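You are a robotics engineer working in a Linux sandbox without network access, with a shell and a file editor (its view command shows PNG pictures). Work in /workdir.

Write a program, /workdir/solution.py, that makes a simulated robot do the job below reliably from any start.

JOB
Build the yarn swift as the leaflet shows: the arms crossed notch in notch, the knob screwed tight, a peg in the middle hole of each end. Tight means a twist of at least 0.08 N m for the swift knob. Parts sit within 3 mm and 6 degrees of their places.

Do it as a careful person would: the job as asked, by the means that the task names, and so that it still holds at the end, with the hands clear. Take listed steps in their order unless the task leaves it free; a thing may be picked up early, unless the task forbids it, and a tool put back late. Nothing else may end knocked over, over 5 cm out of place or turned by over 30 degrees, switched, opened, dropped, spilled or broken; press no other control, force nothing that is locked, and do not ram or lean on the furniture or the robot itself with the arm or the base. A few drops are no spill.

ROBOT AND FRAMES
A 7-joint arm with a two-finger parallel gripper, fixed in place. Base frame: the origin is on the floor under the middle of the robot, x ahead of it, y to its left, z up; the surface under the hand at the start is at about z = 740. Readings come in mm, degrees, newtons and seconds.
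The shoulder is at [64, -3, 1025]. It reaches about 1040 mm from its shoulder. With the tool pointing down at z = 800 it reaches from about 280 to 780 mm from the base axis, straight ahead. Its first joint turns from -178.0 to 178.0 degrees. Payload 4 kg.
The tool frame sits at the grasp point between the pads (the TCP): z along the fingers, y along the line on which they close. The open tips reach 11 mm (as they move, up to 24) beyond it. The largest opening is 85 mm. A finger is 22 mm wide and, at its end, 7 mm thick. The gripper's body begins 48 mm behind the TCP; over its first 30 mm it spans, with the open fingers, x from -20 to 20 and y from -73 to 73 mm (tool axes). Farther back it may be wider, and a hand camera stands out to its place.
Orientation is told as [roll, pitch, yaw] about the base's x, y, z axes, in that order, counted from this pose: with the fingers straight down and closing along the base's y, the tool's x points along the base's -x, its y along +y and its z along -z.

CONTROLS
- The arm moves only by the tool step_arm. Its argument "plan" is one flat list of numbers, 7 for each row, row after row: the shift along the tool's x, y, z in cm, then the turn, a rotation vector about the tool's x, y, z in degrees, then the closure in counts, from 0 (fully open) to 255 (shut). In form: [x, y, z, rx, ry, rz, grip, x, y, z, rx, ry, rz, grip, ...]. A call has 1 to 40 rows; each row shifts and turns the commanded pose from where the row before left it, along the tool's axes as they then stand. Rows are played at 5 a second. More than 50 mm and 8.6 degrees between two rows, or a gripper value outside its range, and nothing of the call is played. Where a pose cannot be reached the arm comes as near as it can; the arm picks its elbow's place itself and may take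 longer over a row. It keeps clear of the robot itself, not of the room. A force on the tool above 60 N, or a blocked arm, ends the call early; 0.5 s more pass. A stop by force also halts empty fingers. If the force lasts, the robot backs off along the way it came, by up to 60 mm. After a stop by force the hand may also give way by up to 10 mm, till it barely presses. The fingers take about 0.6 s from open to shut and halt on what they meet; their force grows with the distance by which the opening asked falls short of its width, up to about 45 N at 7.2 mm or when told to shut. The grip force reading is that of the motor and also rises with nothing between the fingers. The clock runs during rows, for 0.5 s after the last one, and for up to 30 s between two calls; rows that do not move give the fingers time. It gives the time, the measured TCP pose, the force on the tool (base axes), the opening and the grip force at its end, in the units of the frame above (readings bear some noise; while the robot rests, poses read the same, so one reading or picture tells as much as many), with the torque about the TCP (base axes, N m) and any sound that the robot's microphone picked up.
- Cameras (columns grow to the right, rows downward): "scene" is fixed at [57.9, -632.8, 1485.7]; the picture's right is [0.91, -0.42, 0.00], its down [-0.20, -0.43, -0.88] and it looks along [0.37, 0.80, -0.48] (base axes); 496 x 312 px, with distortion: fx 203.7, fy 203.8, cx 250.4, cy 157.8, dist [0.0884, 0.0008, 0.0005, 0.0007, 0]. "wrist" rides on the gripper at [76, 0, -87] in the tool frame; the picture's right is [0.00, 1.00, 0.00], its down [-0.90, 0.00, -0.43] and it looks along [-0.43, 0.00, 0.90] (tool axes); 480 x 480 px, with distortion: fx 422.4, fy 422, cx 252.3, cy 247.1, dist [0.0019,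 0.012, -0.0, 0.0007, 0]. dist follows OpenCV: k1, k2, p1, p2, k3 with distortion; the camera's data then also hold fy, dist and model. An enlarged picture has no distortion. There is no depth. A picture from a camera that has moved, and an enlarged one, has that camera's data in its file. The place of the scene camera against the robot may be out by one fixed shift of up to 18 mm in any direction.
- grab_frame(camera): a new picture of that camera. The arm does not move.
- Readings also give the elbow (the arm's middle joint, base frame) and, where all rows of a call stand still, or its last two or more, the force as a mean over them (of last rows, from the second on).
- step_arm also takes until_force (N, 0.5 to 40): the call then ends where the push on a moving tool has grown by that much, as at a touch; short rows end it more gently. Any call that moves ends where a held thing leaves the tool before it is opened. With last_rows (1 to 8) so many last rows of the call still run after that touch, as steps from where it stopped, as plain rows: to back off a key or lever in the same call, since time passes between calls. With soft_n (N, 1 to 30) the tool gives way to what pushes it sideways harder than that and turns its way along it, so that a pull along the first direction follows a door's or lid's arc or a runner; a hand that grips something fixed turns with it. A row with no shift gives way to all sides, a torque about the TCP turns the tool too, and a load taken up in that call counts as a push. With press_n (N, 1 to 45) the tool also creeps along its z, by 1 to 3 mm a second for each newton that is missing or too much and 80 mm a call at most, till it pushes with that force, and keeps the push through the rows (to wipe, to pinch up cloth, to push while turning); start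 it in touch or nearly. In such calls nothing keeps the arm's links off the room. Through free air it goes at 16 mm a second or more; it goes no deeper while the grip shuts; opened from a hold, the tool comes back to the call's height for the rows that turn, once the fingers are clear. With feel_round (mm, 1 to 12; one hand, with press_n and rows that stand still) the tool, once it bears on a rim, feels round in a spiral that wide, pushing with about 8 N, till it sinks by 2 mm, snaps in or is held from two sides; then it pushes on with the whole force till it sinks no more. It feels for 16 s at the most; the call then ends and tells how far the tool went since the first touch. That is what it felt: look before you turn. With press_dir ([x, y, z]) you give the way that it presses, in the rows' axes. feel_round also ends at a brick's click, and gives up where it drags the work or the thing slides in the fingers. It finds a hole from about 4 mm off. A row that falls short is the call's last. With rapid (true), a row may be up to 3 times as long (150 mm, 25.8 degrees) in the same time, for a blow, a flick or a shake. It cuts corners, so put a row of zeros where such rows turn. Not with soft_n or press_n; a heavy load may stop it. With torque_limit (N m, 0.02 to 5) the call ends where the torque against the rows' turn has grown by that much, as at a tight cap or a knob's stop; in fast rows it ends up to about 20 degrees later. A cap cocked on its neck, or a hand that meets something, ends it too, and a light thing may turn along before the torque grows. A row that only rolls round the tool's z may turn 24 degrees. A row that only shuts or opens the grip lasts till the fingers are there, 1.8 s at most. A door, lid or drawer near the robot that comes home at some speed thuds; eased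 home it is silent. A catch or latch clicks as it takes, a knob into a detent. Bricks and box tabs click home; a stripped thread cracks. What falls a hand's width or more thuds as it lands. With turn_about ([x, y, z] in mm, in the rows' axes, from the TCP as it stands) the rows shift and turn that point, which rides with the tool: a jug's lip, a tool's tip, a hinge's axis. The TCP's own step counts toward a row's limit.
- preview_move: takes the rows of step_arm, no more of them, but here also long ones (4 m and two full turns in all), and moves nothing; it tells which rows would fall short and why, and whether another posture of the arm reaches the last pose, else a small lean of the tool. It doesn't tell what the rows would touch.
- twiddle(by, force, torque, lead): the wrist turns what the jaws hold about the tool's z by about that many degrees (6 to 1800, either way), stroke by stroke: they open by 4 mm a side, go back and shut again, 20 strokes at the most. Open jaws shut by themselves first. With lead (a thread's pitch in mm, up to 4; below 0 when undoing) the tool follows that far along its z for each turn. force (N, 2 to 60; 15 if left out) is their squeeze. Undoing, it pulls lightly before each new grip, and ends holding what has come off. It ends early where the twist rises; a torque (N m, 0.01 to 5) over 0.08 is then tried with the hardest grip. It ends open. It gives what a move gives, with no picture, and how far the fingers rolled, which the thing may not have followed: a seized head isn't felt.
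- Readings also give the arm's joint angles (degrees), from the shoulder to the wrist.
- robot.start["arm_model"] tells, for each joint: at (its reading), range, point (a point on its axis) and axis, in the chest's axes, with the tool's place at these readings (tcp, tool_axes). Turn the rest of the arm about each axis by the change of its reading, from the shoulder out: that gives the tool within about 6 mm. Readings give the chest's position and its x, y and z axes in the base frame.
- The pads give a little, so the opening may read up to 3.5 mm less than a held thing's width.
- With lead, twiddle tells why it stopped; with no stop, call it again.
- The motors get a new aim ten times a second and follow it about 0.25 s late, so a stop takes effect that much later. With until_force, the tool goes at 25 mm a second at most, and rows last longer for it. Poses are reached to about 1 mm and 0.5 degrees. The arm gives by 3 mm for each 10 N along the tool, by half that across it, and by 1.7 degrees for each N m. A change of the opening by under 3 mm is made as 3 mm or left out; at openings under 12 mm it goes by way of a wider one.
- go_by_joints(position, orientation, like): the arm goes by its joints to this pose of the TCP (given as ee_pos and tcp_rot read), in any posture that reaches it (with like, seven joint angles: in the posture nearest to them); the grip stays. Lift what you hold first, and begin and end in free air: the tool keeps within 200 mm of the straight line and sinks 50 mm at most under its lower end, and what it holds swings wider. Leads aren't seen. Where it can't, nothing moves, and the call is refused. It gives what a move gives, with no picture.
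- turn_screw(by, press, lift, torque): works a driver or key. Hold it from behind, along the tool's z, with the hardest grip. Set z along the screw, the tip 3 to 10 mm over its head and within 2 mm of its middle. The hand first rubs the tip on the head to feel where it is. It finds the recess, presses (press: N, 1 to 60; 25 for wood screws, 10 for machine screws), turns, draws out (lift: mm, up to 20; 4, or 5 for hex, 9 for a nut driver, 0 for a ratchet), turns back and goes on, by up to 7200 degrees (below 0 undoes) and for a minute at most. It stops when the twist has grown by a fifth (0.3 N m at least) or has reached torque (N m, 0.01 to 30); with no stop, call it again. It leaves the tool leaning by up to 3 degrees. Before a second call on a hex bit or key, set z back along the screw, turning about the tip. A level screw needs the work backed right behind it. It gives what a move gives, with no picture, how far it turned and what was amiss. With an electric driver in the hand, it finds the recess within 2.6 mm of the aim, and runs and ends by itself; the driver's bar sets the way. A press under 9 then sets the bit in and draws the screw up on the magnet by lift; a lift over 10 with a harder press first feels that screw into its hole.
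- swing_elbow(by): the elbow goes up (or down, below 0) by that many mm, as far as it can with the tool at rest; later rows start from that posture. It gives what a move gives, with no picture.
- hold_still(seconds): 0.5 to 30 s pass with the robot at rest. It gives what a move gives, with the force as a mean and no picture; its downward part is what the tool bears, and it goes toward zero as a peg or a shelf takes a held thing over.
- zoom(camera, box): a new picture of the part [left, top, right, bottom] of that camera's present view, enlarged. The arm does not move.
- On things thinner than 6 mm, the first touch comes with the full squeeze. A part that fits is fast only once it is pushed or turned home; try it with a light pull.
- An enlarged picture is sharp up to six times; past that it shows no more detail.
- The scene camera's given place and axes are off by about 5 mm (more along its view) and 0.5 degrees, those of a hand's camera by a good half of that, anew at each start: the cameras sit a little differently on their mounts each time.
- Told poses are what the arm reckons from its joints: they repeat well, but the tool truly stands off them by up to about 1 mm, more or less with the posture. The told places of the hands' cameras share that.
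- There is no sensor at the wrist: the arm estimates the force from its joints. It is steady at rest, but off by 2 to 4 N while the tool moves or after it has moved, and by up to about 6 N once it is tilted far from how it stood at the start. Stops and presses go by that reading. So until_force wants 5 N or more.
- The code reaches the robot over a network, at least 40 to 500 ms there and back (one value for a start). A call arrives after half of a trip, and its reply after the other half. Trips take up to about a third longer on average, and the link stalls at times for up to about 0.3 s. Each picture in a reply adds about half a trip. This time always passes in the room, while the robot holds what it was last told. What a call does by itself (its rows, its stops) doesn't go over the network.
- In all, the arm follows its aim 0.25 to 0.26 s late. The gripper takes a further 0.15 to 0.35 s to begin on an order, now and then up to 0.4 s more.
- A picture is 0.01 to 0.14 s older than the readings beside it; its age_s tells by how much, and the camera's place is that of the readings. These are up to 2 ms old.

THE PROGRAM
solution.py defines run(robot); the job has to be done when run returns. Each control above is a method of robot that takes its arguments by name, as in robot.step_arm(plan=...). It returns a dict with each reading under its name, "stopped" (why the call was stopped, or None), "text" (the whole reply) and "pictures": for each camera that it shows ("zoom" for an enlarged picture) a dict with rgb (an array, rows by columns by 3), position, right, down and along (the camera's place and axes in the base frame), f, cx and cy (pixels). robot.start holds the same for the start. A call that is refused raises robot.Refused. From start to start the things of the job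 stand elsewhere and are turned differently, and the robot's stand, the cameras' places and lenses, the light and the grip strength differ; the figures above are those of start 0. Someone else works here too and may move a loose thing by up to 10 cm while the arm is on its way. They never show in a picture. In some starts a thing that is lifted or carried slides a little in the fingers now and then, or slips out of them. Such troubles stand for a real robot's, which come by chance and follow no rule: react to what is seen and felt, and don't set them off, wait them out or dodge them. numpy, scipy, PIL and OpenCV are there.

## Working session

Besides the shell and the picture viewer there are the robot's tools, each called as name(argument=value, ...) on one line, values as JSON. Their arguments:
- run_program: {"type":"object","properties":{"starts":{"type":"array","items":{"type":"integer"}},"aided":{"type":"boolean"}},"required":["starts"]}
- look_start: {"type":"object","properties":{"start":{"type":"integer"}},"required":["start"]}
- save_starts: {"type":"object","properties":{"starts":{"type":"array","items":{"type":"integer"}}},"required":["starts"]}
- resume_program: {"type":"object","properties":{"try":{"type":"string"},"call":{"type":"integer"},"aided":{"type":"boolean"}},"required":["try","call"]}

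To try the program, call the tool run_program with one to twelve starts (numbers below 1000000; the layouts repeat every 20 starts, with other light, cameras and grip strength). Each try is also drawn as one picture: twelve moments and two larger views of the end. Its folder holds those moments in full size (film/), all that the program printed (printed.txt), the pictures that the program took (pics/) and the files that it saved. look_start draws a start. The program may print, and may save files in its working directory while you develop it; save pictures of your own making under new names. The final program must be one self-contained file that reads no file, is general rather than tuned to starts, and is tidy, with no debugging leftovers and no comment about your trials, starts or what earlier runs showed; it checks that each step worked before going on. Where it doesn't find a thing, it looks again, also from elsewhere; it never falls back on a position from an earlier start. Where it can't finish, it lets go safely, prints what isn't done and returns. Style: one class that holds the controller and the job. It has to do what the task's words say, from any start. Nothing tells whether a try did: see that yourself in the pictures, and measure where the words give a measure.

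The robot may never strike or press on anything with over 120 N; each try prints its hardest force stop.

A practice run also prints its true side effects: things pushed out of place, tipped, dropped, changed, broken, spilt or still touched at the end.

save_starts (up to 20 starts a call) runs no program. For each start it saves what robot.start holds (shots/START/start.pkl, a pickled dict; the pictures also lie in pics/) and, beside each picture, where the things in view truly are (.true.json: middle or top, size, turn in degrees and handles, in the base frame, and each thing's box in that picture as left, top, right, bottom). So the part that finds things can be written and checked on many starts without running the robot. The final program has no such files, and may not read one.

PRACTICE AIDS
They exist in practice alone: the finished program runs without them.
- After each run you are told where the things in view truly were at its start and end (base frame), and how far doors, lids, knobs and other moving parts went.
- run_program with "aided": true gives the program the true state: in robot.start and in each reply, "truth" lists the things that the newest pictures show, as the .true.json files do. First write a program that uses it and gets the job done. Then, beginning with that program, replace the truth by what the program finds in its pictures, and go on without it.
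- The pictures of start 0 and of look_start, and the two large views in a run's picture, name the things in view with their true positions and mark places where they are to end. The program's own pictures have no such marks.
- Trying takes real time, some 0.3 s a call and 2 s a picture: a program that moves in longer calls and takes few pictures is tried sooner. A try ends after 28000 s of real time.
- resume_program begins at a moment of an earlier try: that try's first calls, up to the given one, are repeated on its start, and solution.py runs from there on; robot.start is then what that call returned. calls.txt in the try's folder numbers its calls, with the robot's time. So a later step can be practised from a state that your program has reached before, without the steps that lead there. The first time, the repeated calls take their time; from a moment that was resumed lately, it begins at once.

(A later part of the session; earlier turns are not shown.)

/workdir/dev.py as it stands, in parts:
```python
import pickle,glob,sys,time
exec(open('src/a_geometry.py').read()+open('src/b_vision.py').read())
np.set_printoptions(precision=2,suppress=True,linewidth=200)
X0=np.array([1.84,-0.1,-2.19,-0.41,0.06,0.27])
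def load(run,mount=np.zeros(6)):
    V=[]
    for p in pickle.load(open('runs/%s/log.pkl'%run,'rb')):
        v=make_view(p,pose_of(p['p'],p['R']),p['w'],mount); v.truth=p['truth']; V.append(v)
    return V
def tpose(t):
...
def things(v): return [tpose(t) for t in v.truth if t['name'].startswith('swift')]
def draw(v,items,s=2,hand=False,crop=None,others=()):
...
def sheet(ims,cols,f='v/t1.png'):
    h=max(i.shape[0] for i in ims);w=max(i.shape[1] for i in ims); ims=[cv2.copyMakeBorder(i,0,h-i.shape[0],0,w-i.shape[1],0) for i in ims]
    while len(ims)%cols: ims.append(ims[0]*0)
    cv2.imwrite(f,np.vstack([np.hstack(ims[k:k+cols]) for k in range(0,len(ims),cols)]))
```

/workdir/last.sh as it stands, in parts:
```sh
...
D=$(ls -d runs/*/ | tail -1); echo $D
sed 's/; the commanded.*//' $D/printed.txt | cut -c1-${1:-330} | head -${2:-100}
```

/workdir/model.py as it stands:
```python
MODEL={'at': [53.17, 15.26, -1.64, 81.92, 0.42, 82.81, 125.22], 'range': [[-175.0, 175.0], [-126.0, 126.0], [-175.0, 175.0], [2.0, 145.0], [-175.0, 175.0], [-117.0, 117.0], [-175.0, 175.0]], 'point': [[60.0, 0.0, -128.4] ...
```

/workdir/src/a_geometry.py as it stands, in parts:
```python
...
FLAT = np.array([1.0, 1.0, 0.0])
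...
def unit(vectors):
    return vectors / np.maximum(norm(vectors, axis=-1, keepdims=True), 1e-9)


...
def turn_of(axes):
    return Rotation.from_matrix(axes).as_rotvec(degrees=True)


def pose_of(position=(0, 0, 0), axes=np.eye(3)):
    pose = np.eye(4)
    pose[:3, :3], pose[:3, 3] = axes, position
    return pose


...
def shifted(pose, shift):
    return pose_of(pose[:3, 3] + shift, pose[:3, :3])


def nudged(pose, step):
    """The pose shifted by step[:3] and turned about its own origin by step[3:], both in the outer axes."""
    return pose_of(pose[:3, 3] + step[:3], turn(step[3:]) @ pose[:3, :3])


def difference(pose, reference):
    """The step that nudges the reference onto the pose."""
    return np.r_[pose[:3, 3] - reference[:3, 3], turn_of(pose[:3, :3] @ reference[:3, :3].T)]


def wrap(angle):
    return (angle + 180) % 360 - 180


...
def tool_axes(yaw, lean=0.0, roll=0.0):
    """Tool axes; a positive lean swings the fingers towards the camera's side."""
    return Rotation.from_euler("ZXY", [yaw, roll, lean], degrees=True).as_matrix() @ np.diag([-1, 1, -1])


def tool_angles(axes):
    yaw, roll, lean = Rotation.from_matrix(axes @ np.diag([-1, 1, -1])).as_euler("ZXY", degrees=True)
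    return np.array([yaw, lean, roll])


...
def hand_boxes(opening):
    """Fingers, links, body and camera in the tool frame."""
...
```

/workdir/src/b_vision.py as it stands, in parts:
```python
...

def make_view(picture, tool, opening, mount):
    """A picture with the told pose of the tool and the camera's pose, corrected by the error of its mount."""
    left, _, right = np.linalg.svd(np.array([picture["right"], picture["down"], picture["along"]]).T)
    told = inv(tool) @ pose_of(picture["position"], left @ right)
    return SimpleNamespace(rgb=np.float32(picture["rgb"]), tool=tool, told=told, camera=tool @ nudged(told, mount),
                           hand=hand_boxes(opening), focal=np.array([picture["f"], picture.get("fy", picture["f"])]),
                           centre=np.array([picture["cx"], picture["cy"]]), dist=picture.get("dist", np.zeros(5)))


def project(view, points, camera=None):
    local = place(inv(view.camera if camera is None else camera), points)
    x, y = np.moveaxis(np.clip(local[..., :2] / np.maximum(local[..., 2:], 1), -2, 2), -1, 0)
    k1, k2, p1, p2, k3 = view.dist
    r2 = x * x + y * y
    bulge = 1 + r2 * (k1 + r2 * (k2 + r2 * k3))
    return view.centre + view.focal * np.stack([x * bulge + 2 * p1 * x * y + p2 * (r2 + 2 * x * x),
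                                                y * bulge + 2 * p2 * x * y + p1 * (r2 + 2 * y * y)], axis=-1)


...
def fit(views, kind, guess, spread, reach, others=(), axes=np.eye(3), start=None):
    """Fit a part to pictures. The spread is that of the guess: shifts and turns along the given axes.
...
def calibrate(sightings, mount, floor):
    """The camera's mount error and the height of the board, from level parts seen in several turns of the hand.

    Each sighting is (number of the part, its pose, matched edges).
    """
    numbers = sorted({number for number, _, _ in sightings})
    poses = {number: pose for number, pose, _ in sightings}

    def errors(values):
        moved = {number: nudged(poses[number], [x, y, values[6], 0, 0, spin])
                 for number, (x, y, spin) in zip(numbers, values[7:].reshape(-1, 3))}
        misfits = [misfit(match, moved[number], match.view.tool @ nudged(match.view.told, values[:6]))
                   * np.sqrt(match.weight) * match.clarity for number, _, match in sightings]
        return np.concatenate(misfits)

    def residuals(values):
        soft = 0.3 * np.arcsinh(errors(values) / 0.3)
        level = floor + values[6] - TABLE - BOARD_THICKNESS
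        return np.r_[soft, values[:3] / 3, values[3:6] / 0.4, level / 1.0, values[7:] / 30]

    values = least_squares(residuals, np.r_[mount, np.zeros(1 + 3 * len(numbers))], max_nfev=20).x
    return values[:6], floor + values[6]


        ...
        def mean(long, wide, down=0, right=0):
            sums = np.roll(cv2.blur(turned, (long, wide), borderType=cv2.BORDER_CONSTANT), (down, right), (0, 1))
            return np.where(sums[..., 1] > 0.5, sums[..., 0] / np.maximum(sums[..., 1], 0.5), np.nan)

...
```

```bash
cd /workdir && python - <<'E'
exec(open('dev.py').read())
for run in ('005_start0','008_start0','011_start0','014_start0'):
    V=load(run,X0)
    print(run,len(V))
    for i,v in enumerate(V[:14]):
        print('  ',i,v.tool[:3,3],tool_angles(v.tool[:3,:3]).round(),'w %.1f'%(2*v.hand[0,0,1]),'f %.0f'%v.focal[0],v.told[:3,3])
E
```

```text
005_start0 17
   0 [523.6 141.1 775. ] [-45.   0.  -0.] w 48.0 f 422 [ 77.36   0.96 -86.47]
   1 [523.8 141.1 775.3] [-45.  -0.  -0.] w 25.9 f 422 [ 77.13   0.89 -86.54]
   2 [523.8 141.  890. ] [-45.  -0.  -0.] w 25.9 f 422 [ 77.     0.75 -86.2 ]
   3 [644.2 261.8 851.1] [-45.  -0.  -0.] w 25.9 f 422 [ 77.     0.75 -86.4 ]
   4 [644.2 261.8 851.1] [-45.  -0.  -0.] w 25.9 f 845 [ 77.     0.75 -86.5 ]
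   5 [644.  261.  845.8] [-45.   0.  -0.] w 25.9 f 422 [ 76.93   0.82 -86.5 ]
   6 [643.9 260.7 834. ] [-45.   0.  -0.] w 25.9 f 422 [ 77.15   1.03 -86.47]
   7 [643.4 261.6 904.3] [-45.   0.  -0.] w 48.0 f 422 [ 77.01   0.75 -86.37]
   8 [563.5 181.2 775. ] [-45.   0.  -0.] w 48.0 f 422 [ 77.15   0.89 -86.57]
   9 [563.6 181.3 775.4] [-45.   0.  -0.] w 25.9 f 422 [ 77.07   0.96 -86.5 ]
   10 [564.  181.5 890.2] [-45.  -0.  -0.] w 25.9 f 422 [ 76.93   0.68 -86.5 ]
   11 [598.5 261.3 851. ] [-135.    0.   -0.] w 25.9 f 422 [ 77.36  -0.59 -86.4 ]
   12 [598.5 261.3 851. ] [-135.    0.   -0.] w 25.9 f 845 [ 77.43  -0.52 -86.4 ]
   13 [598.7 260.7 834.7] [-135.    0.    0.] w 25.9 f 422 [ 77.08  -0.58 -86.5 ]
008_start0 7
   0 [621.8 283.3 843.9] [-135.   -0.    0.] w 29.2 f 1013 [ 76.98  -0.76 -86.57]
   1 [621.3 283.1 843.9] [-15.  -0.  -0.] w 29.2 f 1013 [ 76.68   1.35 -86.54]
   2 [621.5 283.2 843.6] [-85.   0.  -0.] w 29.2 f 1013 [ 77.5    0.06 -86.5 ]
   3 [622.  283.  843.3] [-155.    0.    0.] w 29.2 f 1013 [ 76.6   -1.29 -86.7 ]
   4 [621.9 282.5 843.1] [135.   0.  -0.] w 29.2 f 1013 [ 75.4   -0.7  -86.64]
   5 [621.1 282.5 842.8] [65.  0. -0.] w 28.8 f 1013 [ 75.29   0.24 -86.61]
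   6 [621.1 282.6 842.8] [65.  0. -0.] w 28.8 f 1013 [ 75.31   0.19 -86.48]
011_start0 22
   0 [402.  411.1 900. ] [-135.   25.    0.] w 36.4 f 422 [ 77.29  -0.78 -86.1 ]
   1 [402.  411.1 900. ] [-135.   25.    0.] w 36.4 f 845 [ 77.4   -0.71 -86.17]
   2 [401.7 411.  826.1] [-135.   25.    0.] w 36.4 f 845 [ 76.97  -0.77 -86.25]
   3 [401.8 411.  826.4] [-135.   25.    0.] w 16.3 f 845 [ 76.93  -0.77 -86.16]
   4 [401.6 411.2 945.5] [-135.   25.    0.] w 16.3 f 845 [ 76.78  -0.91 -86.3 ]
   5 [715.1 411.  900.3] [-150.   25.    0.] w 16.3 f 422 [ 76.58  -0.99 -86.39]
   6 [715.1 411.  900.3] [-150.   25.    0.] w 16.3 f 845 [ 76.63  -1.08 -86.37]
   7 [726.7 389.5 887.7] [-150.   25.    0.] w 16.3 f 845 [ 76.91  -1.12 -86.45]
   8 [727.1 389.5 866.5] [-150.   25.    0.] w 16.3 f 845 [ 76.74  -1.12 -86.09]
   9 [728.2 390.  862.8] [-150.   25.    0.] w 16.3 f 845 [ 76.99  -1.04 -86.17]
   10 [728.4 390.  932.4] [-150.   25.   -0.] w 36.0 f 422 [ 76.61  -0.76 -85.98]
   11 [359.7 453.2 900.3] [-135.   25.    0.] w 36.0 f 422 [ 77.27  -0.75 -86.23]
   12 [359.7 453.2 900.3] [-135.   25.    0.] w 36.0 f 845 [ 77.31  -0.61 -85.99]
   13 [359.3 453.1 825.5] [-135.   25.    0.] w 36.0 f 845 [ 77.16  -0.33 -86.12]
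014_start0 21
   0 [401.5 410.5 999.1] [-135.   25.    0.] w 16.3 f 845 [ 77.27  -0.88 -85.94]
   1 [721.6 201.7 910.2] [-165.   25.   -0.] w 16.3 f 422 [ 76.2   -1.03 -86.11]
   2 [728.9 178.9 870. ] [-165.   25.   -0.] w 16.3 f 845 [ 76.65  -1.05 -86.34]
   3 [728.9 178.9 870. ] [-165.   25.   -0.] w 20.8 f 845 [ 76.65  -1.05 -86.34]
   4 [728.2 179.2 940.6] [-165.   25.   -0.] w 40.0 f 422 [ 76.63  -0.95 -86.35]
   5 [359.5 453.3 999.2] [-135.   25.    0.] w 16.3 f 845 [ 76.97  -0.34 -85.92]
   6 [499.5 408.7 909.8] [-139.   25.    0.] w 16.3 f 422 [ 76.83  -1.07 -86.32]
   7 [515.1 390.1 870.1] [-139.   25.    0.] w 16.3 f 845 [ 77.09  -0.94 -86.53]
   8 [515.1 390.1 870.1] [-139.   25.    0.] w 20.8 f 845 [ 77.09  -0.94 -86.53]
   9 [515.6 389.8 940.7] [-139.   25.    0.] w 40.0 f 422 [ 76.84  -1.   -85.99]
   10 [ 451.2  460.2 1000.5] [-135.   25.   -0.] w 16.3 f 845 [ 76.92  -0.62 -86.4 ]
   11 [714.4 411.  909.5] [-149.   25.   -0.] w 16.3 f 422 [ 76.86  -0.9  -86.25]
   12 [728.1 389.6 870.5] [-149.   25.   -0.] w 16.3 f 845 [ 77.11  -0.89 -86.25]
   13 [728.2 389.6 870.5] [-149.   25.   -0.] w 20.8 f 845 [ 77.03  -0.94 -86.29]
```

```bash
cd /workdir && python - <<'E'
exec(open('dev.py').read())
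for runs in (('004_start0','005_start0','008_start0','011_start0','014_start0'),('013_start2',),('013_start3',),('013_start11',),('013_start14',),('013_start6',)):
    V=sum([load(r) for r in runs],[])
    A=np.vstack([np.c_[v.tool[:3,:3],np.eye(3)] for v in V]); b=np.concatenate([v.camera[:3,3]-v.tool[:3,3] for v in V])
    A=np.vstack([A,[0,0,0,0,0,.01]]); b=np.r_[b,0]
    x=np.linalg.lstsq(A,b,rcond=None)[0]; r=(A@x-b)[:-1].reshape(-1,3)
    rv=np.array([turn_of(v.told[:3,:3]@V[0].told[:3,:3].T) for v in V])
    print(runs[0],x,'rms',r.std(0),'max',abs(r).max(0),'rot sd',rv.std(0))
    if len(runs)>1:
        for v,q in list(zip(V,r))[::6]: print('    ',v.tool[:3,3],tool_angles(v.tool[:3,:3]).round(),q,turn_of(v.told[:3,:3]@V[0].told[:3,:3].T))
E
```

```text
004_start0 [ 76.33   0.   -86.76   0.11   1.13  -0.28] rms [0.17 0.17 0.2 ] max [0.43 0.49 0.82] rot sd [0.04 0.05 0.04]
     [ 554.5  215.6 1080.4] [-135.    0.    0.] [-0.02 -0.1   0.17] [0. 0. 0.]
     [522.  182.4 860. ] [135.  -0.   0.] [0.29 0.05 0.04] [-0.08 -0.08  0.01]
     [627.7  76.1 850.1] [-45.   0.  -0.] [-0.15 -0.01  0.01] [-0.09  0.1   0.03]
     [621.8 282.6 879.8] [135.  -0.  -0.] [-0.12 -0.18 -0.19] [-0.08 -0.01  0.02]
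     [402.3 409.7 900.3] [-45.  -0.  -0.] [-0.16 -0.2  -0.23] [-0.09  0.04  0.05]
     [523.8 141.1 775.3] [-45.  -0.  -0.] [ 0.05 -0.07 -0.06] [-0.08  0.06  0.  ]
     [643.4 261.6 904.3] [-45.   0.  -0.] [0.07 0.11 0.11] [-0.09  0.02  0.  ]
     [598.7 260.7 834.7] [-135.    0.    0.] [-0.01  0.18 -0.03] [0.01 0.01 0.06]
     [621.5 283.2 843.6] [-85.   0.  -0.] [ 0.16 -0.05 -0.03] [-0.05  0.03  0.01]
     [402.  411.1 900. ] [-135.   25.    0.] [-0.25 -0.24 -0.2 ] [-0.02 -0.03  0.15]
     [726.7 389.5 887.7] [-150.   25.    0.] [ 0.1  -0.17 -0.25] [ 0.01 -0.    0.03]
     [359.3 453.1 825.5] [-135.   25.    0.] [-0.39  0.17 -0.06] [-0.03 -0.01  0.08]
     [728.  178.5 875.2] [-165.   25.   -0.] [-0.04 -0.21  0.2 ] [-0.05 -0.05  0.05]
     [728.9 178.9 870. ] [-165.   25.   -0.] [-0.08 -0.01 -0.04] [-0.04 -0.01  0.08]
     [515.6 389.8 940.7] [-139.   25.    0.] [ 0.16 -0.15  0.2 ] [-0.03  0.02  0.02]
     [408.9 502.9 999.3] [-135.   25.    0.] [0.15 0.39 0.16] [ 0.   -0.03  0.12]
013_start2 [ 76.31  -0.03 -86.75  -0.6    0.98  -0.3 ] rms [0.12 0.13 0.09] max [0.16 0.22 0.14] rot sd [0.02 0.04 0.03]
013_start3 [ 76.31  -0.   -86.86   0.81  -0.92  -0.43] rms [0.06 0.1  0.1 ] max [0.12 0.21 0.17] rot sd [0.05 0.07 0.03]
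013_start11 [ 76.45  -0.08 -86.67   0.39   0.76  -0.2 ] rms [0.05 0.05 0.22] max [0.09 0.12 0.43] rot sd [0.05 0.05 0.02]
013_start14 [ 76.39   0.04 -86.94   0.92  -0.76  -0.64] rms [0.17 0.19 0.16] max [0.33 0.34 0.3 ] rot sd [0.06 0.04 0.03]
013_start6 [ 76.21  -0.14 -86.67  -0.84   0.61  -0.24] rms [0.12 0.09 0.11] max [0.3  0.15 0.2 ] rot sd [0.02 0.03 0.02]
```

```bash
cd /workdir && cat > t_cal.py <<'E'
exec(open('dev.py').read())
def load2(run,mount,mode):
    V=load(run)
    nom=pose_of([76.3,0,-86.8],Rotation.from_matrix([v.told[:3,:3] for v in V]).mean().as_matrix())
    for v in V:
        if mode=='tool': v.told=nom
        elif mode=='mixed': v.tool=pose_of(v.tool[:3,3],v.camera[:3,:3]@nom[:3,:3].T); v.told=nom
        v.camera=v.tool@nudged(v.told,mount)
    return V
for mode in ('cam','tool','mixed'):
  E=[];D=[]
  for run in sorted(glob.glob('runs/013_*')):
    run=run[5:]
    mount=np.zeros(6); floor=749.
    V=load(run)
    T=[t for t in things(V[0]) if t[0] in('arm','foot')]
    T.sort(key=lambda t:t[0])
    poses=[p for k,p in T]
    for it,reach in enumerate((8,2)):
        V=load2(run,mount,mode)[:4]
        S=[]
        for n,(k,p) in enumerate(T):
            others=[(kk,poses[m]) for m,(kk,pp) in enumerate(T) if m!=n]
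            g=poses[n].copy(); g[2,3]=floor+(9 if k=='arm' else 0)
            for v in V:
                f=fit([v],k,g,[8,8,.5,.05,.05,2 if k=='arm' else .01],reach,others); S+=[(n,g,m) for m in f.matches]
        mount,floor=calibrate(S,mount,floor)
        V=load2(run,mount,mode)
        for n,(k,p) in enumerate(T):
            g=poses[n].copy(); g[2,3]=floor+(9 if k=='arm' else 0)
            poses[n]=fit(V[:4],k,g,[3,3,.05,.05,.05,1 if k=='arm' else .01],3).pose
    for n,(k,p) in enumerate(T):
        D.append((poses[n]-p)[:2,3])
        for i,v in enumerate(V):
            f=fit([v],k,poses[n],[3,3,.05,.05,.05,.02],2)
            if f.amount>60: E.append((i,*(f.pose-poses[n])[:2,3]))
  E=np.array(E)
  print(mode,'scatter',[ '%.2f'%np.sqrt((E[E[:,0]==i,1:]**2).mean()) for i in range(7) if (E[:,0]==i).any()],'vs truth',np.sqrt((np.array(D)**2).mean()))
E
python t_cal.py
```

```text
cam scatter ['0.31', '0.13', '0.16', '0.15', '0.80', '0.49'] vs truth 0.9822720972295251
tool scatter ['0.27', '0.11', '0.20', '0.12', '0.85', '0.33'] vs truth 0.479298967573767
mixed scatter ['0.27', '0.11', '0.18', '0.15', '0.79', '0.57'] vs truth 0.5198280652078126
```

```bash
cd /workdir && python - <<'E'
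import re
s=open('src/b_vision.py').read()
old=s[s.index('def make_view'):s.index('def project')]
new='''def told_mount(picture, tool):
    """The camera's pose in the tool frame, as the robot tells it."""
    left, _, right = np.linalg.svd(np.array([picture["right"], picture["down"], picture["along"]]).T)
    return inv(tool) @ pose_of(picture["position"], left @ right)


def make_view(picture, tool, opening, mount):
    return SimpleNamespace(rgb=np.float32(picture["rgb"]), tool=tool, camera=tool @ mount, hand=hand_boxes(opening),
                           focal=np.array([picture["f"], picture.get("fy", picture["f"])]),
                           centre=np.array([picture["cx"], picture["cy"]]), dist=picture.get("dist", np.zeros(5)))


'''
s=s.replace(old,new)
s=s.replace("match.view.tool @ nudged(match.view.told, values[:6]))","match.view.tool @ nudged(mount, values[:6]))")
s=s.replace("np.r_[mount, np.zeros(1 + 3 * len(numbers))], max_nfev=20).x\n    return values[:6], floor + values[6]","np.zeros(7 + 3 * len(numbers)), max_nfev=20).x\n    return nudged(mount, values[:6]), floor + values[6]")
s=s.replace('"""The camera\'s mount error and the height','"""The camera\'s pose in the tool frame and the height')
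open('src/b_vision.py','w').write(s)
s=open('dev.py').read()
s=s.replace('''def load(run,mount=np.zeros(6)):
    V=[]
    for p in pickle.load(open('runs/%s/log.pkl'%run,'rb')):
        v=make_view(p,pose_of(p['p'],p['R']),p['w'],mount); v.truth=p['truth']; V.append(v)
    return V''','''def load(run,mount=None):
    V=[]
    for p in pickle.load(open('runs/%s/log.pkl'%run,'rb')):
        if mount is None: mount=told_mount(p,pose_of(p['p'],p['R']))
        v=make_view(p,pose_of(p['p'],p['R']),p['w'],mount); v.truth=p['truth']; v.mount=mount; V.append(v)
    return V''')
open('dev.py','w').write(s)
E
cat > t3.py <<'E'
exec(open('dev.py').read())
V=load('004_start0'); mount=V[0].mount; floor=749.
T=[t for t in things(V[0]) if t[0] in('arm','foot')]
print(len(V),len(T))
poses=[p for k,p in T]
for it,reach in enumerate((8,2,2)):
    V=[v for v in load('004_start0',mount) if v.focal[0]<430]
    S=[]
    for n,(k,p) in enumerate(T):
        g=poses[n].copy(); g[2,3]=floor+(9 if k=='arm' else 0)
        for v in V:
            f=fit([v],k,g,[8,8,.5,.05,.05,2 if k=='arm' else .01],reach,[t for m,t in enumerate(T) if m!=n]); S+=[(n,g,m) for m in f.matches if f.score>.4 and f.amount>60]
    mount,floor=calibrate(S,mount,floor); print(mount[:3,3],floor,len(S))
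np.save('v/m0.npy',mount)
# in-hand arm
V=load('005_start0',mount)
for i in (0,1,2,3,4,5,6,8,9,10,11,12,13):
    v=V[i]; A=[p for k,p in things(v) if k=='arm']; p=min(A,key=lambda p:norm(p[:3,3]-v.tool[:3,3]))
    f=fit([v],'arm',p,[3,.5,3,.5,3,.5],3,axes=v.tool[:3,:3]); h=inv(v.tool)@f.pose
    print(i,'%.2f %.0f'%(f.score,f.amount),h[:3,3],h[:3,0]*57.3,h[:3,2]*57.3)
V=load('008_start0',mount)
for i,v in enumerate(V):
    p=[p for k,p in things(v) if k=='knob'][0]
    f=fit([v],'knob',p,[3,.5,.3,.5,.5,.01],3,axes=v.tool[:3,:3]); h=inv(v.tool)@f.pose
    f2=fit([v],'knob',p,[3,.5,3,.5,3,.01],3,axes=v.tool[:3,:3]); h2=inv(v.tool)@f2.pose
    print(i,'%.2f %.0f'%(f.score,f.amount),h[:3,3],h[:3,2]*57.3,'%.2f'%f2.score,h2[:3,3],h2[:3,2]*57.3)
for run in ('011_start0','014_start0'):
  V=load(run,mount)
  for i,v in enumerate(V):
    p=min([p for k,p in things(v) if k=='peg'],key=lambda p:norm(p[:3,3]-v.tool[:3,3]))
    f=fit([v],'peg',p,[3,3,3,3,3,.01],3); h=inv(v.tool)@f.pose
    print(run,i,'f%.0f w%.0f z%.0f'%(v.focal[0],2*v.hand[0,0,1],v.tool[2,3]),'%.2f %.0f'%(f.score,f.amount),f.pose[:3,3]-p[:3,3],'tilt',v.tool[:3,1]@f.pose[:3,2]*57.3//.01/100,np.cross(v.tool[:3,1],Z)@f.pose[:3,2]*57.3//.01/100,'hand',h[:3,3])
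E
python t3.py
```

```text
29 3
[ 77.8    0.59 -88.28] 748.8103989023788 26
[ 77.8    0.63 -88.51] 749.0111369911416 26
[ 77.8    0.63 -88.53] 749.0334224526653 26
0 0.78 52 [30.61 -0.67 17.66] [-57.28   0.12  -1.44] [  1.44  -0.19 -57.28]
1 0.77 48 [30.86  0.22 17.28] [-57.28   0.11  -1.35] [  1.35  -0.21 -57.28]
2 0.88 50 [30.69  0.23 17.61] [-57.3   -0.06   0.28] [ -0.27  -0.18 -57.3 ]
3 0.82 50 [30.81  0.24 17.21] [-57.3   -0.06   0.57] [ -0.57  -0.21 -57.3 ]
4 0.89 35 [30.72  0.3  17.33] [-57.3   -0.06   0.48] [ -0.48  -0.19 -57.3 ]
5 0.84 50 [30.87  0.22 17.1 ] [-57.3   -0.05   0.61] [ -0.61  -0.17 -57.3 ]
6 0.80 50 [31.31  0.25 16.75] [-57.3   -0.03   0.16] [ -0.16  -0.19 -57.3 ]
8 0.96 47 [30.86 -0.17 16.87] [-57.3   -0.06  -0.12] [-0.12  0.18 57.3 ]
9 0.92 45 [30.98  0.26 17.09] [-57.3   -0.04   0.11] [ 0.11  0.2  57.3 ]
10 0.94 45 [30.73  0.18 17.78] [-57.3   -0.02   0.09] [ 0.09  0.14 57.3 ]
11 0.85 45 [31.    0.19 17.15] [-57.3   -0.03   0.26] [ 0.26  0.07 57.3 ]
12 0.92 35 [30.5   0.26 18.06] [-57.3   -0.06  -0.08] [-0.08  0.07 57.3 ]
13 0.86 45 [30.88  0.25 17.42] [-57.3   -0.07   0.1 ] [ 0.1   0.08 57.3 ]
0 0.91 59 [-0.46  0.19 27.83] [ -0.23   0.22 -57.3 ] 0.91 [-0.33  0.2  27.73] [ -0.59   0.21 -57.3 ]
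1 0.85 58 [-0.51  0.27 27.88] [ -0.13  -0.11 -57.3 ] 0.84 [-0.41  0.27 27.85] [ -0.67  -0.11 -57.3 ]
2 0.87 58 [-0.52  0.31 27.64] [ -0.02  -0.23 -57.3 ] 0.87 [-0.53  0.31 27.77] [ -0.47  -0.23 -57.3 ]
3 0.86 58 [-0.4   0.22 27.42] [  0.    0.1 -57.3] 0.87 [-0.55  0.21 27.71] [ -0.29   0.11 -57.3 ]
4 0.91 58 [-0.3   0.32 27.26] [  0.21  -0.11 -57.3 ] 0.93 [-0.46  0.31 27.55] [ -0.14  -0.11 -57.3 ]
5 0.92 55 [-0.69  0.3  27.77] [  0.26  -0.07 -57.3 ] 0.92 [-0.61  0.3  27.88] [ -0.53  -0.08 -57.3 ]
6 0.92 55 [-0.71  0.29 27.77] [  0.37  -0.07 -57.3 ] 0.92 [-0.59  0.29 27.74] [ -0.31  -0.08 -57.3 ]
011_start0 0 f422 w36 z900 0.96 153 [ 0.16 -0.15 -0.54] tilt 0.17 0.12 hand [-64.32   0.76 136.11]
011_start0 1 f845 w36 z900 0.95 153 [ 0.05 -0.5  -0.32] tilt 0.1 0.0 hand [-64.53   0.93 135.77]
011_start0 2 f845 w36 z826 0.94 161 [ 0.32 -0.36 -0.12] tilt 0.1 0.02 hand [-32.69   1.28  68.86]
011_start0 3 f845 w16 z826 0.81 153 [0.96 0.32 0.46] tilt -0.79 0.41 hand [-31.79   1.18  68.97]
011_start0 4 f845 w16 z946 0.84 160 [ 0.7  -0.93  0.31] tilt -0.52 -0.16 hand [-32.74   0.75  68.81]
011_start0 5 f422 w16 z900 0.82 160 [-0.05 -0.97  0.26] tilt -0.53 -0.17 hand [-32.58   0.77  68.71]
011_start0 6 f845 w16 z900 0.87 160 [-0.13 -0.93  0.25] tilt -0.46 -0.16 hand [-32.63   0.69  68.7 ]
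011_start0 7 f845 w16 z888 0.85 160 [ 0.38 -0.4  -0.41] tilt -0.41 -0.18 hand [-32.71   0.62  68.73]
011_start0 8 f845 w16 z866 0.81 150 [ 0.75 -0.27  0.64] tilt -0.59 0.29 hand [-31.78   0.99  68.89]
011_start0 9 f845 w16 z863 0.81 150 [ 0.65 -1.02 -0.03] tilt -0.57 -0.03 hand [-31.68   0.99  68.89]
011_start0 10 f422 w36 z932 0.33 160 [ 0.9  -2.03  0.2 ] tilt -1.82 -0.07 hand [-87.39  75.8  219.61]
011_start0 11 f422 w36 z900 0.93 153 [-0.38  0.17 -0.43] tilt 0.35 0.1 hand [-64.41  -0.04 136.27]
011_start0 12 f845 w36 z900 0.91 153 [-0.5  -0.04 -0.09] tilt 0.31 0.03 hand [-64.48   0.02 135.87]
011_start0 13 f845 w36 z826 0.95 161 [-0.56  0.04 -0.14] tilt 0.31 -0.04 hand [-32.43   0.49  68.34]
011_start0 14 f845 w16 z826 0.82 159 [ 0.71 -1.11  0.16] tilt -0.56 -0.11 hand [-32.44   0.79  68.23]
011_start0 15 f845 w16 z946 0.83 159 [-0.13 -0.96  0.15] tilt -0.5 -0.21 hand [-32.45   0.73  68.24]
011_start0 16 f422 w16 z900 0.84 160 [-0.38 -0.33 -0.  ] tilt -0.4 -0.06 hand [-32.43   0.53  68.18]
011_start0 17 f845 w16 z900 0.83 160 [-0.37 -0.42 -0.01] tilt -0.42 -0.03 hand [-32.45   0.62  68.19]
011_start0 18 f845 w16 z888 0.80 160 [0.12 0.31 0.36] tilt -0.39 -0.03 hand [-32.46   0.59  68.21]
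011_start0 19 f845 w16 z875 0.81 160 [-0.52  0.15  0.7 ] tilt -0.35 -0.04 hand [-32.45   0.56  68.17]
011_start0 20 f845 w16 z875 0.83 160 [0.39 0.05 0.64] tilt -0.33 -0.04 hand [-32.48   0.55  68.22]
011_start0 21 f422 w36 z945 0.45 169 [ 0.94  0.51 -0.26] tilt -0.16 1.2 hand [-161.11   20.89  189.46]
014_start0 0 f845 w16 z999 0.83 159 [ 0.92 -1.    0.07] tilt -0.8 0.15 hand [-32.94   1.    68.53]
014_start0 1 f422 w16 z910 0.82 161 [ 0.06 -0.34  0.11] tilt -0.76 0.11 hand [-32.99   0.86  68.57]
014_start0 2 f845 w16 z870 0.84 160 [ 0.43 -1.23  0.02] tilt -0.78 0.19 hand [-32.91   0.97  68.49]
014_start0 3 f845 w21 z870 0.94 159 [ 0.13 -0.41 -0.21] tilt -0.18 -0.64 hand [-33.73   1.07  69.46]
014_start0 4 f422 w40 z941 0.95 153 [ 0.36  0.36 -1.07] tilt 0.23 0.23 hand [-63.12   0.85 134.61]
014_start0 5 f845 w16 z999 0.84 159 [ 0.64 -0.15  0.33] tilt -0.66 0.28 hand [-32.9    0.88  68.37]
014_start0 6 f422 w16 z910 0.81 160 [ 0.43 -0.74 -0.08] tilt -0.63 0.21 hand [-32.97   0.8   68.35]
014_start0 7 f845 w16 z870 0.82 152 [ 2.   -0.07  0.47] tilt -0.85 0.73 hand [-32.04   1.23  68.51]
014_start0 8 f845 w21 z870 0.94 161 [-0.36 -0.6  -0.2 ] tilt 0.15 -0.08 hand [-33.99   0.75  69.45]
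014_start0 9 f422 w40 z941 0.91 153 [-0.36 -0.39 -0.64] tilt 0.25 0.04 hand [-64.05  -0.19 133.81]
014_start0 10 f845 w16 z1000 0.85 158 [ 0.92 -0.29 -0.53] tilt -0.77 0.24 hand [-33.02   0.98  68.49]
014_start0 11 f422 w16 z910 0.84 158 [ 1.02 -0.28 -0.32] tilt -0.82 0.35 hand [-32.81   1.03  68.36]
014_start0 12 f845 w16 z870 0.82 158 [ 0.67 -0.61 -0.42] tilt -0.73 0.55 hand [-32.85   0.94  68.45]
014_start0 13 f845 w21 z870 0.94 158 [-0.14 -0.78  0.27] tilt 0.59 -1.27 hand [-33.84   1.15  70.54]
014_start0 14 f422 w40 z940 0.94 153 [ 0.01  0.83 -0.65] tilt 0.01 0.07 hand [-62.31   1.5  133.86]
014_start0 15 f845 w16 z999 0.86 159 [ 1.23 -0.5   0.17] tilt -0.8 -0.03 hand [-32.98   0.99  68.63]
014_start0 16 f422 w16 z910 0.87 160 [-0.06 -1.38  0.02] tilt -0.84 -0.04 hand [-32.84   1.01  68.52]
014_start0 17 f845 w16 z870 0.85 159 [ 0.09 -0.93  0.45] tilt -0.8 -0.08 hand [-33.01   1.    68.52]
014_start0 18 f845 w21 z870 0.94 161 [-0.59 -0.71 -0.1 ] tilt 0.6 -0.5 hand [-34.17   0.54  69.69]
014_start0 19 f422 w40 z940 0.95 153 [-0.4   0.59 -1.37] tilt -0.08 0.1 hand [-63.89   0.98 134.46]
014_start0 20 f422 w40 z1041 0.95 144 [-0.4   0.65 -0.83] tilt -0.04 0.0 hand [-106.07    0.29  224.65]
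```

```bash
cd /workdir && cat > t4.py <<'E'
exec(open('dev.py').read())
mount=np.load('v/m0.npy')
for run in ('011_start0','014_start0'):
    V=load(run,mount); print([ (round(2*v.hand[0,0,1]),min([t for t in v.truth if 'peg' in t['name']],key=lambda t:norm(t['centre']-v.tool[:3,3]))['tilt']) for v in V])
V=load('014_start0',mount); ims=[]
for i in (1,2,3):
    v=V[i]; p=min([p for k,p in things(v) if k=='peg'],key=lambda p:norm(p[:3,3]-v.tool[:3,3]))
    f=fit([v],'peg',p,[3,3,3,3,3,.01],3); items=[('peg',f.pose)]
    for k,a in things(v):
        if k=='arm' and a[2,3]>790:
            g=fit([v],'arm',a,[1,1,1,2,2,2],3,items); print(i,'%.2f %.0f'%(g.score,g.amount),difference(g.pose,a))
            if g.amount>10: items.append(('arm',g.pose))
    ims.append(draw(v,items,s=1.3,others=items[:1]))
sheet(ims,3)
E
python t4.py
```

```text
[(36, 0), (36, 0), (36, 0), (16, 1), (16, 1), (16, 0), (16, 0), (16, 0), (16, 0), (16, 1), (36, 90), (36, 0), (36, 0), (36, 0), (16, 1), (16, 1), (16, 0), (16, 0), (16, 0), (16, 0), (16, 0), (36, 90)]
[(16, 1), (16, 1), (16, 1), (21, 1), (40, 0), (16, 1), (16, 1), (16, 1), (21, 0), (40, 0), (16, 1), (16, 1), (16, 1), (21, 1), (40, 0), (16, 1), (16, 1), (16, 1), (21, 0), (40, 0), (40, 0)]
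1 0.98 34 [-0.   -0.01 -0.02  0.2   0.21 -0.01]
1 0.97 1 [ 0.04 -0.04 -0.03 -0.01  0.01 -0.03]
2 0.98 33 [-0.15  0.06 -0.02  0.09  0.29  0.33]
2 0.00 0 [0. 0. 0. 0. 0. 0.]
3 0.97 33 [-0.14  0.07 -0.02  0.09  0.29  0.32]
3 0.00 0 [0. 0. 0. 0. 0. 0.]
```

View /workdir/v/t1.png

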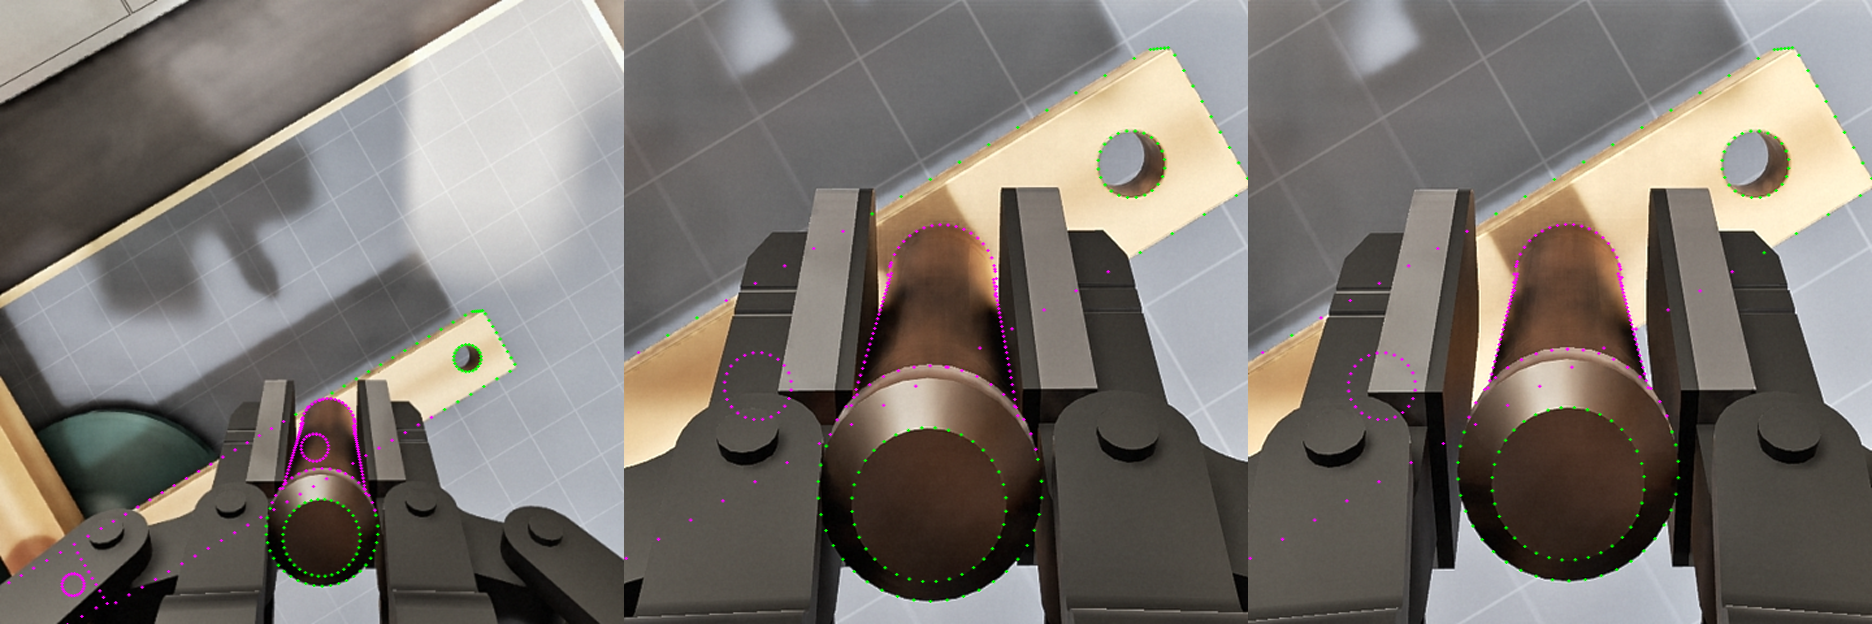

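```bash
cd /workdir && tail -32 runs/009_start0/solution.py | cut -c1-220; sed 's/; the commanded.*//' runs/009_start0/printed.txt | cut -c1-300 | tail -32
```

```text
        s.cp=p;s.cR=R
        if d['stopped'] or 'press_n' in kw or np.linalg.norm(s.p-p)>15: s.sync()
        s.show('go %s'%p)
        return d
    def fine(s,p,R=None,n=3):
        R=s.cR if R is None else R
        s.go(p,R,hold=2)
        for k in range(n):
            e=p-s.p
            if np.linalg.norm(e)<.25: break
            s.go(s.cp+e,hold=2)
    def grip(s,g): return s.go(s.cp,g=g)
    def jump(s,p,R):
        p=np.array(p,float);q,e=s.ik(p,R)
        d=s.take(s.r.go_by_joints(position=[float(x) for x in p],orientation=[float(x) for x in rpy(R)],like=[float(x) for x in q]))
        s.cp=p;s.cR=R; s.show('jump %s %s %.1f'%(p,q,e)); return d
    def pic(s,box=None,cam='wrist',tag=''):
        d=s.r.grab_frame(camera=cam) if box is None else s.r.zoom(camera=cam,box=box)
        p=list(d['pictures'].values())[0]; p=dict(p,p=s.p.copy(),R=s.R.copy(),truth=d.get('truth'),tag=tag,w=s.d['grip_width'],q=s.d['joint angles'])
        s.log.append(p); pickle.dump(s.log,open('log.pkl','wb')); return p
    def truth(s,names=('arm','peg','knob','foot')):
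        for t in s.d.get('truth') or []:
            if any(n in t['name'] for n in names): print('    ',t['name'],t['centre'],t['yaw'],t['tilt'],t['foot_top_z'])
MODEL={'at': [53.17, 15.26, -1.64, 81.92, 0.42, 82.81, 125.22], 'range': [[-175.0, 175.0], [-126.0, 126.0], [-175.0, 175.0], [2.0, 145.0], [-175.0, 175.0], [-117.0, 117.0], [-175.0, 175.0]], 'point': [[60.0, 0.0, -128.4]
def G(w): return int(round(255*(1-w/85.)))
def run(robot):
    b=B(robot,MODEL); b.g=255
    Z=np.array([0,0,1.])
    for k in range(6):
        d=b.take(robot.twiddle(by=720 if k else 360,force=15,torque=0.15,lead=1.25)); b.show('tw'); 
        b.pic([150,220,350,420]); b.truth(['knob','arm','foot'])
        if d['stopped']: break
tw -> [621.4, 282.5, 841.3] [0.1, 0.0, 64.6] F [-0.4, -0.5, 0.1] T [-0.14, -0.04, 0.07] w 43.6 0.0 t 140.5 q [39.0, 55.5, 29.5, 60.1, -25.7, 70.2, -127.4] None {'mean force': [-0.37, -0.59, 0.13], 'fingers rolled': 360.0, 'strokes': 3}
     swift arm [622.0, 283.0, 798.0] -45.0 0 [789.0, 807.0]
     swift arm [622.0, 283.0, 798.0] -135.0 180 [789.0, 807.0]
     swift knob [622.0, 283.0, 827.0] 48.0 0 [814.0, 840.0]
     swift foot [622.0, 283.0, 785.0] -45.0 0 [749.0, 821.0]
tw -> [621.4, 282.3, 840.5] [0.7, -0.6, 65.0] F [-0.9, 0.7, 1.0] T [-0.22, -0.16, -0.11] w 43.6 0.0 t 199.6 q [37.3, 55.1, 26.2, 60.2, -23.7, 69.4, -127.8] None {'mean force': [-0.83, 0.73, 0.99], 'fingers rolled': 720.0, 'strokes': 5}
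     swift arm [622.0, 283.0, 798.0] -45.0 0 [789.0, 807.0]
     swift arm [622.0, 283.0, 798.0] -135.0 180 [789.0, 807.0]
     swift knob [622.0, 283.0, 825.0] 46.0 0 [812.0, 838.0]
     swift foot [622.0, 283.0, 785.0] -45.0 0 [749.0, 821.0]
tw -> [621.6, 282.8, 839.3] [-0.3, -0.9, 64.6] F [0.4, 0.5, 0.7] T [-0.2, 0.2, 0.17] w 42.4 0.2 t 258.3 q [37.8, 54.5, 26.1, 61.6, -23.2, 67.7, -128.4] None {'mean force': [0.04, 0.42, 0.55], 'fingers rolled': 720.0, 'strokes': 5}
     swift arm [622.0, 283.0, 798.0] -45.0 0 [789.0, 807.0]
     swift arm [622.0, 283.0, 798.0] -135.0 180 [789.0, 807.0]
     swift knob [622.0, 283.0, 822.0] 45.0 0 [809.0, 835.0]
     swift foot [622.0, 283.0, 785.0] -45.0 0 [749.0, 821.0]
tw -> [621.2, 282.3, 839.7] [-0.4, 0.7, -150.3] F [-1.1, -0.4, 1.0] T [0.0, -0.13, 0.24] w 42.4 0.1 t 283.2 q [23.3, 53.6, -7.0, 60.5, 5.7, 65.5, -0.1] the twist at the wrist rose to the torque asked for {'mean force': [-1.09, -0.32, 0.65], 'fingers rolled': 79.0, 'strokes': 3}
     swift arm [622.0, 283.0, 798.0] -45.0 0 [789.0, 807.0]
     swift arm [622.0, 283.0, 798.0] -135.0 180 [789.0, 807.0]
     swift knob [622.0, 283.0, 822.0] -40.0 0 [809.0, 835.0]
     swift foot [622.0, 283.0, 785.0] -45.0 0 [749.0, 821.0]
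```

```bash
cd /workdir && sed -n '/^def run/,$p' runs/008_start0/solution.py | cut -c1-220; sed 's/; the commanded.*//' runs/008_start0/printed.txt | grep -v swift | cut -c1-200 | tail -16; tail -12 runs/009_start0/calls.txt | cut -c1-200
```

```text
def run(robot):
    b=B(robot,MODEL); b.g=255
    Z=np.array([0,0,1.])
    def turn(a,n,**kw):
        d=b.take(robot.step_arm(plan=[0,0,0,0,0,a/n,b.g]*n+[0,0,0,0,0,0,b.g]*2,**kw)); b.sync(); b.show('turn %s'%a); b.pic([150,220,350,420]); b.truth(['knob','foot'])
    turn(0,2,press_n=4)
    turn(-120,10,press_n=4)
    for k in range(4): turn(70,6,press_n=4)
    b.go(b.cp+Z*2,hold=3); b.pic([150,220,350,420]); b.truth(['knob','foot'])
turn 0 -> [621.8, 283.3, 843.9] [0.1, -0.2, -135.1] F [0.5, -1.8, 2.1] T [0.01, 0.25, 0.13] w 29.2 44.9 t 91.0 q [26.3, 53.8, -0.9, 58.6, 1.0, 67.8, 17.6] None {'mean force': [0.48, -0.98, 1.34]}
turn -120 -> [621.3, 283.1, 843.9] [-0.2, -0.1, -14.7] F [-2.0, -3.3, 3.6] T [-0.02, 0.0, -0.1] w 29.2 45.0 t 95.3 q [15.3, 56.8, -28.1, 58.2, 25.0, 70.2, 124.7] None {'mean force': [-1.94, -3.16, 3.7
turn 70 -> [621.5, 283.2, 843.6] [-0.2, 0.0, -84.7] F [-0.7, -3.2, 3.1] T [-0.15, 0.04, 0.06] w 29.2 45.2 t 98.3 q [21.1, 54.7, -13.2, 58.4, 11.5, 68.3, 62.2] None {'mean force': [-0.63, -3.14, 3.28]}
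turn 70 -> [622.0, 283.0, 843.3] [0.0, 0.0, -155.2] F [1.9, -2.1, 3.3] T [0.03, -0.03, -0.11] w 29.2 45.4 t 101.3 q [27.7, 53.6, 2.5, 59.1, -2.2, 67.3, -0.5] None {'mean force': [2.01, -2.48, 3.67]}
turn 70 -> [621.9, 282.5, 843.1] [-0.1, 0.2, 134.8] F [-0.6, -3.1, 3.6] T [-0.11, -0.04, 0.17] w 29.2 45.0 t 104.3 q [34.4, 54.0, 18.1, 59.9, -15.5, 68.1, -62.8] None {'mean force': [-0.38, -2.78, 3.6
turn 70 -> [621.1, 282.5, 842.8] [-0.1, 0.3, 64.9] F [0.8, -2.9, 4.0] T [-0.06, 0.17, 0.17] w 28.8 44.6 t 107.2 q [40.5, 56.1, 32.9, 59.9, -28.1, 71.2, -126.0] None {'mean force': [0.94, -2.74, 3.69]}
go [621.1 282.5 844.8] -> [621.1, 282.6, 842.8] [-0.1, 0.4, 64.9] F [0.0, -2.7, 1.0] T [-0.06, 0.16, 0.15] w 28.8 44.9 t 108.9 q [40.5, 56.1, 32.9, 59.8, -28.1, 71.4, -125.9] None {'mean force': [0.07
86 104.4 s zoom
87 107.2 s step_arm
88 107.4 s zoom
89 108.9 s step_arm
90 140.5 s twiddle
91 140.6 s zoom
92 199.6 s twiddle
93 199.7 s zoom
94 258.3 s twiddle
95 258.4 s zoom
96 283.2 s twiddle
97 283.3 s zoom
```

```bash
cd /workdir && cat > src/c_arm.py <<'E'


# ---------------------------------------------------------------- the robot's arm

def links_of(start):
    """The shoulder's place, the lengths of the links, and joint ranges that keep off stretched postures."""
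    model = start["arm_model"]
    points = np.array(model["point"] + [model["tcp"]]) + start["chest position"]
    low, high = np.array(model["range"]).T
    low[3], low[5] = 14, 6
    return SimpleNamespace(shoulder=np.r_[points[0, :2], points[1, 2]], low=low, high=high,
                           lengths=norm(points[[3, 5, 7]] - points[[1, 3, 5]], axis=1))


def posture(links, tool):
    """The joint angles, with the elbow straight up, that reach a pose; None where there are none."""
    (upper, fore, hand), along = links.lengths, tool[:3, 2]
    wrist = tool[:3, 3] - hand * along - links.shoulder
    cosine = (wrist @ wrist - upper ** 2 - fore ** 2) / (2 * upper * fore)
    if abs(cosine) > 1:
        return None
    elbow = np.arccos(cosine)
    lift = np.arccos(wrist[2] / norm(wrist)) - np.arctan2(fore * np.sin(elbow), upper + fore * cosine)
    outward = unit(wrist * FLAT)
    forearm, sideways = outward * np.sin(lift + elbow) + Z * np.cos(lift + elbow), np.cross(Z, outward)
    twist = np.arctan2(-along @ sideways, along @ np.cross(sideways, forearm))
    hinge = sideways * np.cos(twist) + np.cross(sideways, forearm) * np.sin(twist)
    roll = np.arctan2(np.cross(hinge, tool[:3, 1]) @ along, -hinge @ tool[:3, 1])
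    joints = np.degrees([np.arctan2(wrist[1], wrist[0]), lift, 0, elbow, twist,
                         np.arccos(np.clip(forearm @ along, -1, 1)), roll])
    return joints if ((joints > links.low) & (joints < links.high)).all() else None


def strain(links, tool):
    """How awkward a pose is for the arm: infinite at or near the limits of its joints."""
    joints = posture(links, tool)
    margin = -1 if joints is None else min((joints - links.low).min(), (links.high - joints).min())
    return np.inf if margin < 8 else 30 / margin + abs(joints[4]) / 60 + abs(joints[6]) / 90


def passable(links, poses):
    """Whether the arm can follow these poses without a jump in any joint."""
    joints = [posture(links, pose) for pose in poses]
    return all(angles is not None for angles in joints) and np.abs(np.diff(joints, axis=0)).max() < 50


def line(start, end, step, long_way=False):
    """Poses along a straight move, at most step mm apart, from the start to the end."""
    first = tool_angles(start[:3, :3])
    change, shift = wrap(tool_angles(end[:3, :3]) - first), end[:3, 3] - start[:3, 3]
    change[0] -= long_way * np.copysign(360, change[0])
    count = 1 + int(max(norm(shift) / step, np.abs(change).sum() / np.clip(step / 4, 1, 8)))
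    return [pose_of(start[:3, 3] + share * shift, tool_axes(*first + share * change))
            for share in np.linspace(0, 1, count + 1)]


def raised(pose, rise):
    return shifted(pose, Z * rise)


def gap_between(pose, other):
    """The distance and the angle between two poses."""
    return norm(difference(pose, other).reshape(2, 3), axis=1)
E
python - <<'E'
exec(open('dev.py').read()); exec(open('src/c_arm.py').read()); exec(open('model.py').read())
L=links_of({'arm_model':MODEL,'chest position':[0,0,1024.8]}); print(L)
for p in pickle.load(open('runs/013_start3/log.pkl','rb')): print(np.array(p['q']),posture(L,pose_of(p['p'],p['R'])))
E
```

```text
namespace(shoulder=array([  60. ,    0. , 1024.8]), low=array([-175., -126., -175.,   14., -175.,    6., -175.]), high=array([175., 126., 175., 145., 175., 117., 175.]), lengths=array([420.79, 314.37, 309.5 ]))
[42.9 16.5 -3.3 76.   1.7 62.5 -1.5] [45.44 16.4   0.   76.17  0.42 62.44 -0.77]
[ 44.2  19.3  -1.4 100.6   1.5  35.1  -1.7] [ 45.45  19.27   0.   100.64   0.58  35.1   -0.97]
[49.4 42.3 -2.3 60.3  1.5 77.5 68.6] [50.58 42.21  0.   60.38 -0.04 77.51 69.43]
[ 40.3  42.    1.   60.7  -0.7  77.1 -69.2] [ 39.89  42.1    0.    60.67  -0.04  77.13 -69.78]
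[ 75.7  34.6  -0.7  75.1  17.1  49.9 -40.2] [ 76.28  34.63   0.    75.13  16.53  49.88 -39.89]
[ 32.7  34.5   0.8 100.4  19.2  16.5 -29.2] [ 32.29  34.53   0.   100.41  20.92  16.63 -30.88]
[29.8 57.6 -0.6 44.   0.4 78.4 59.8] [30.09 57.6   0.   43.9  -0.14 78.53 59.94]
```

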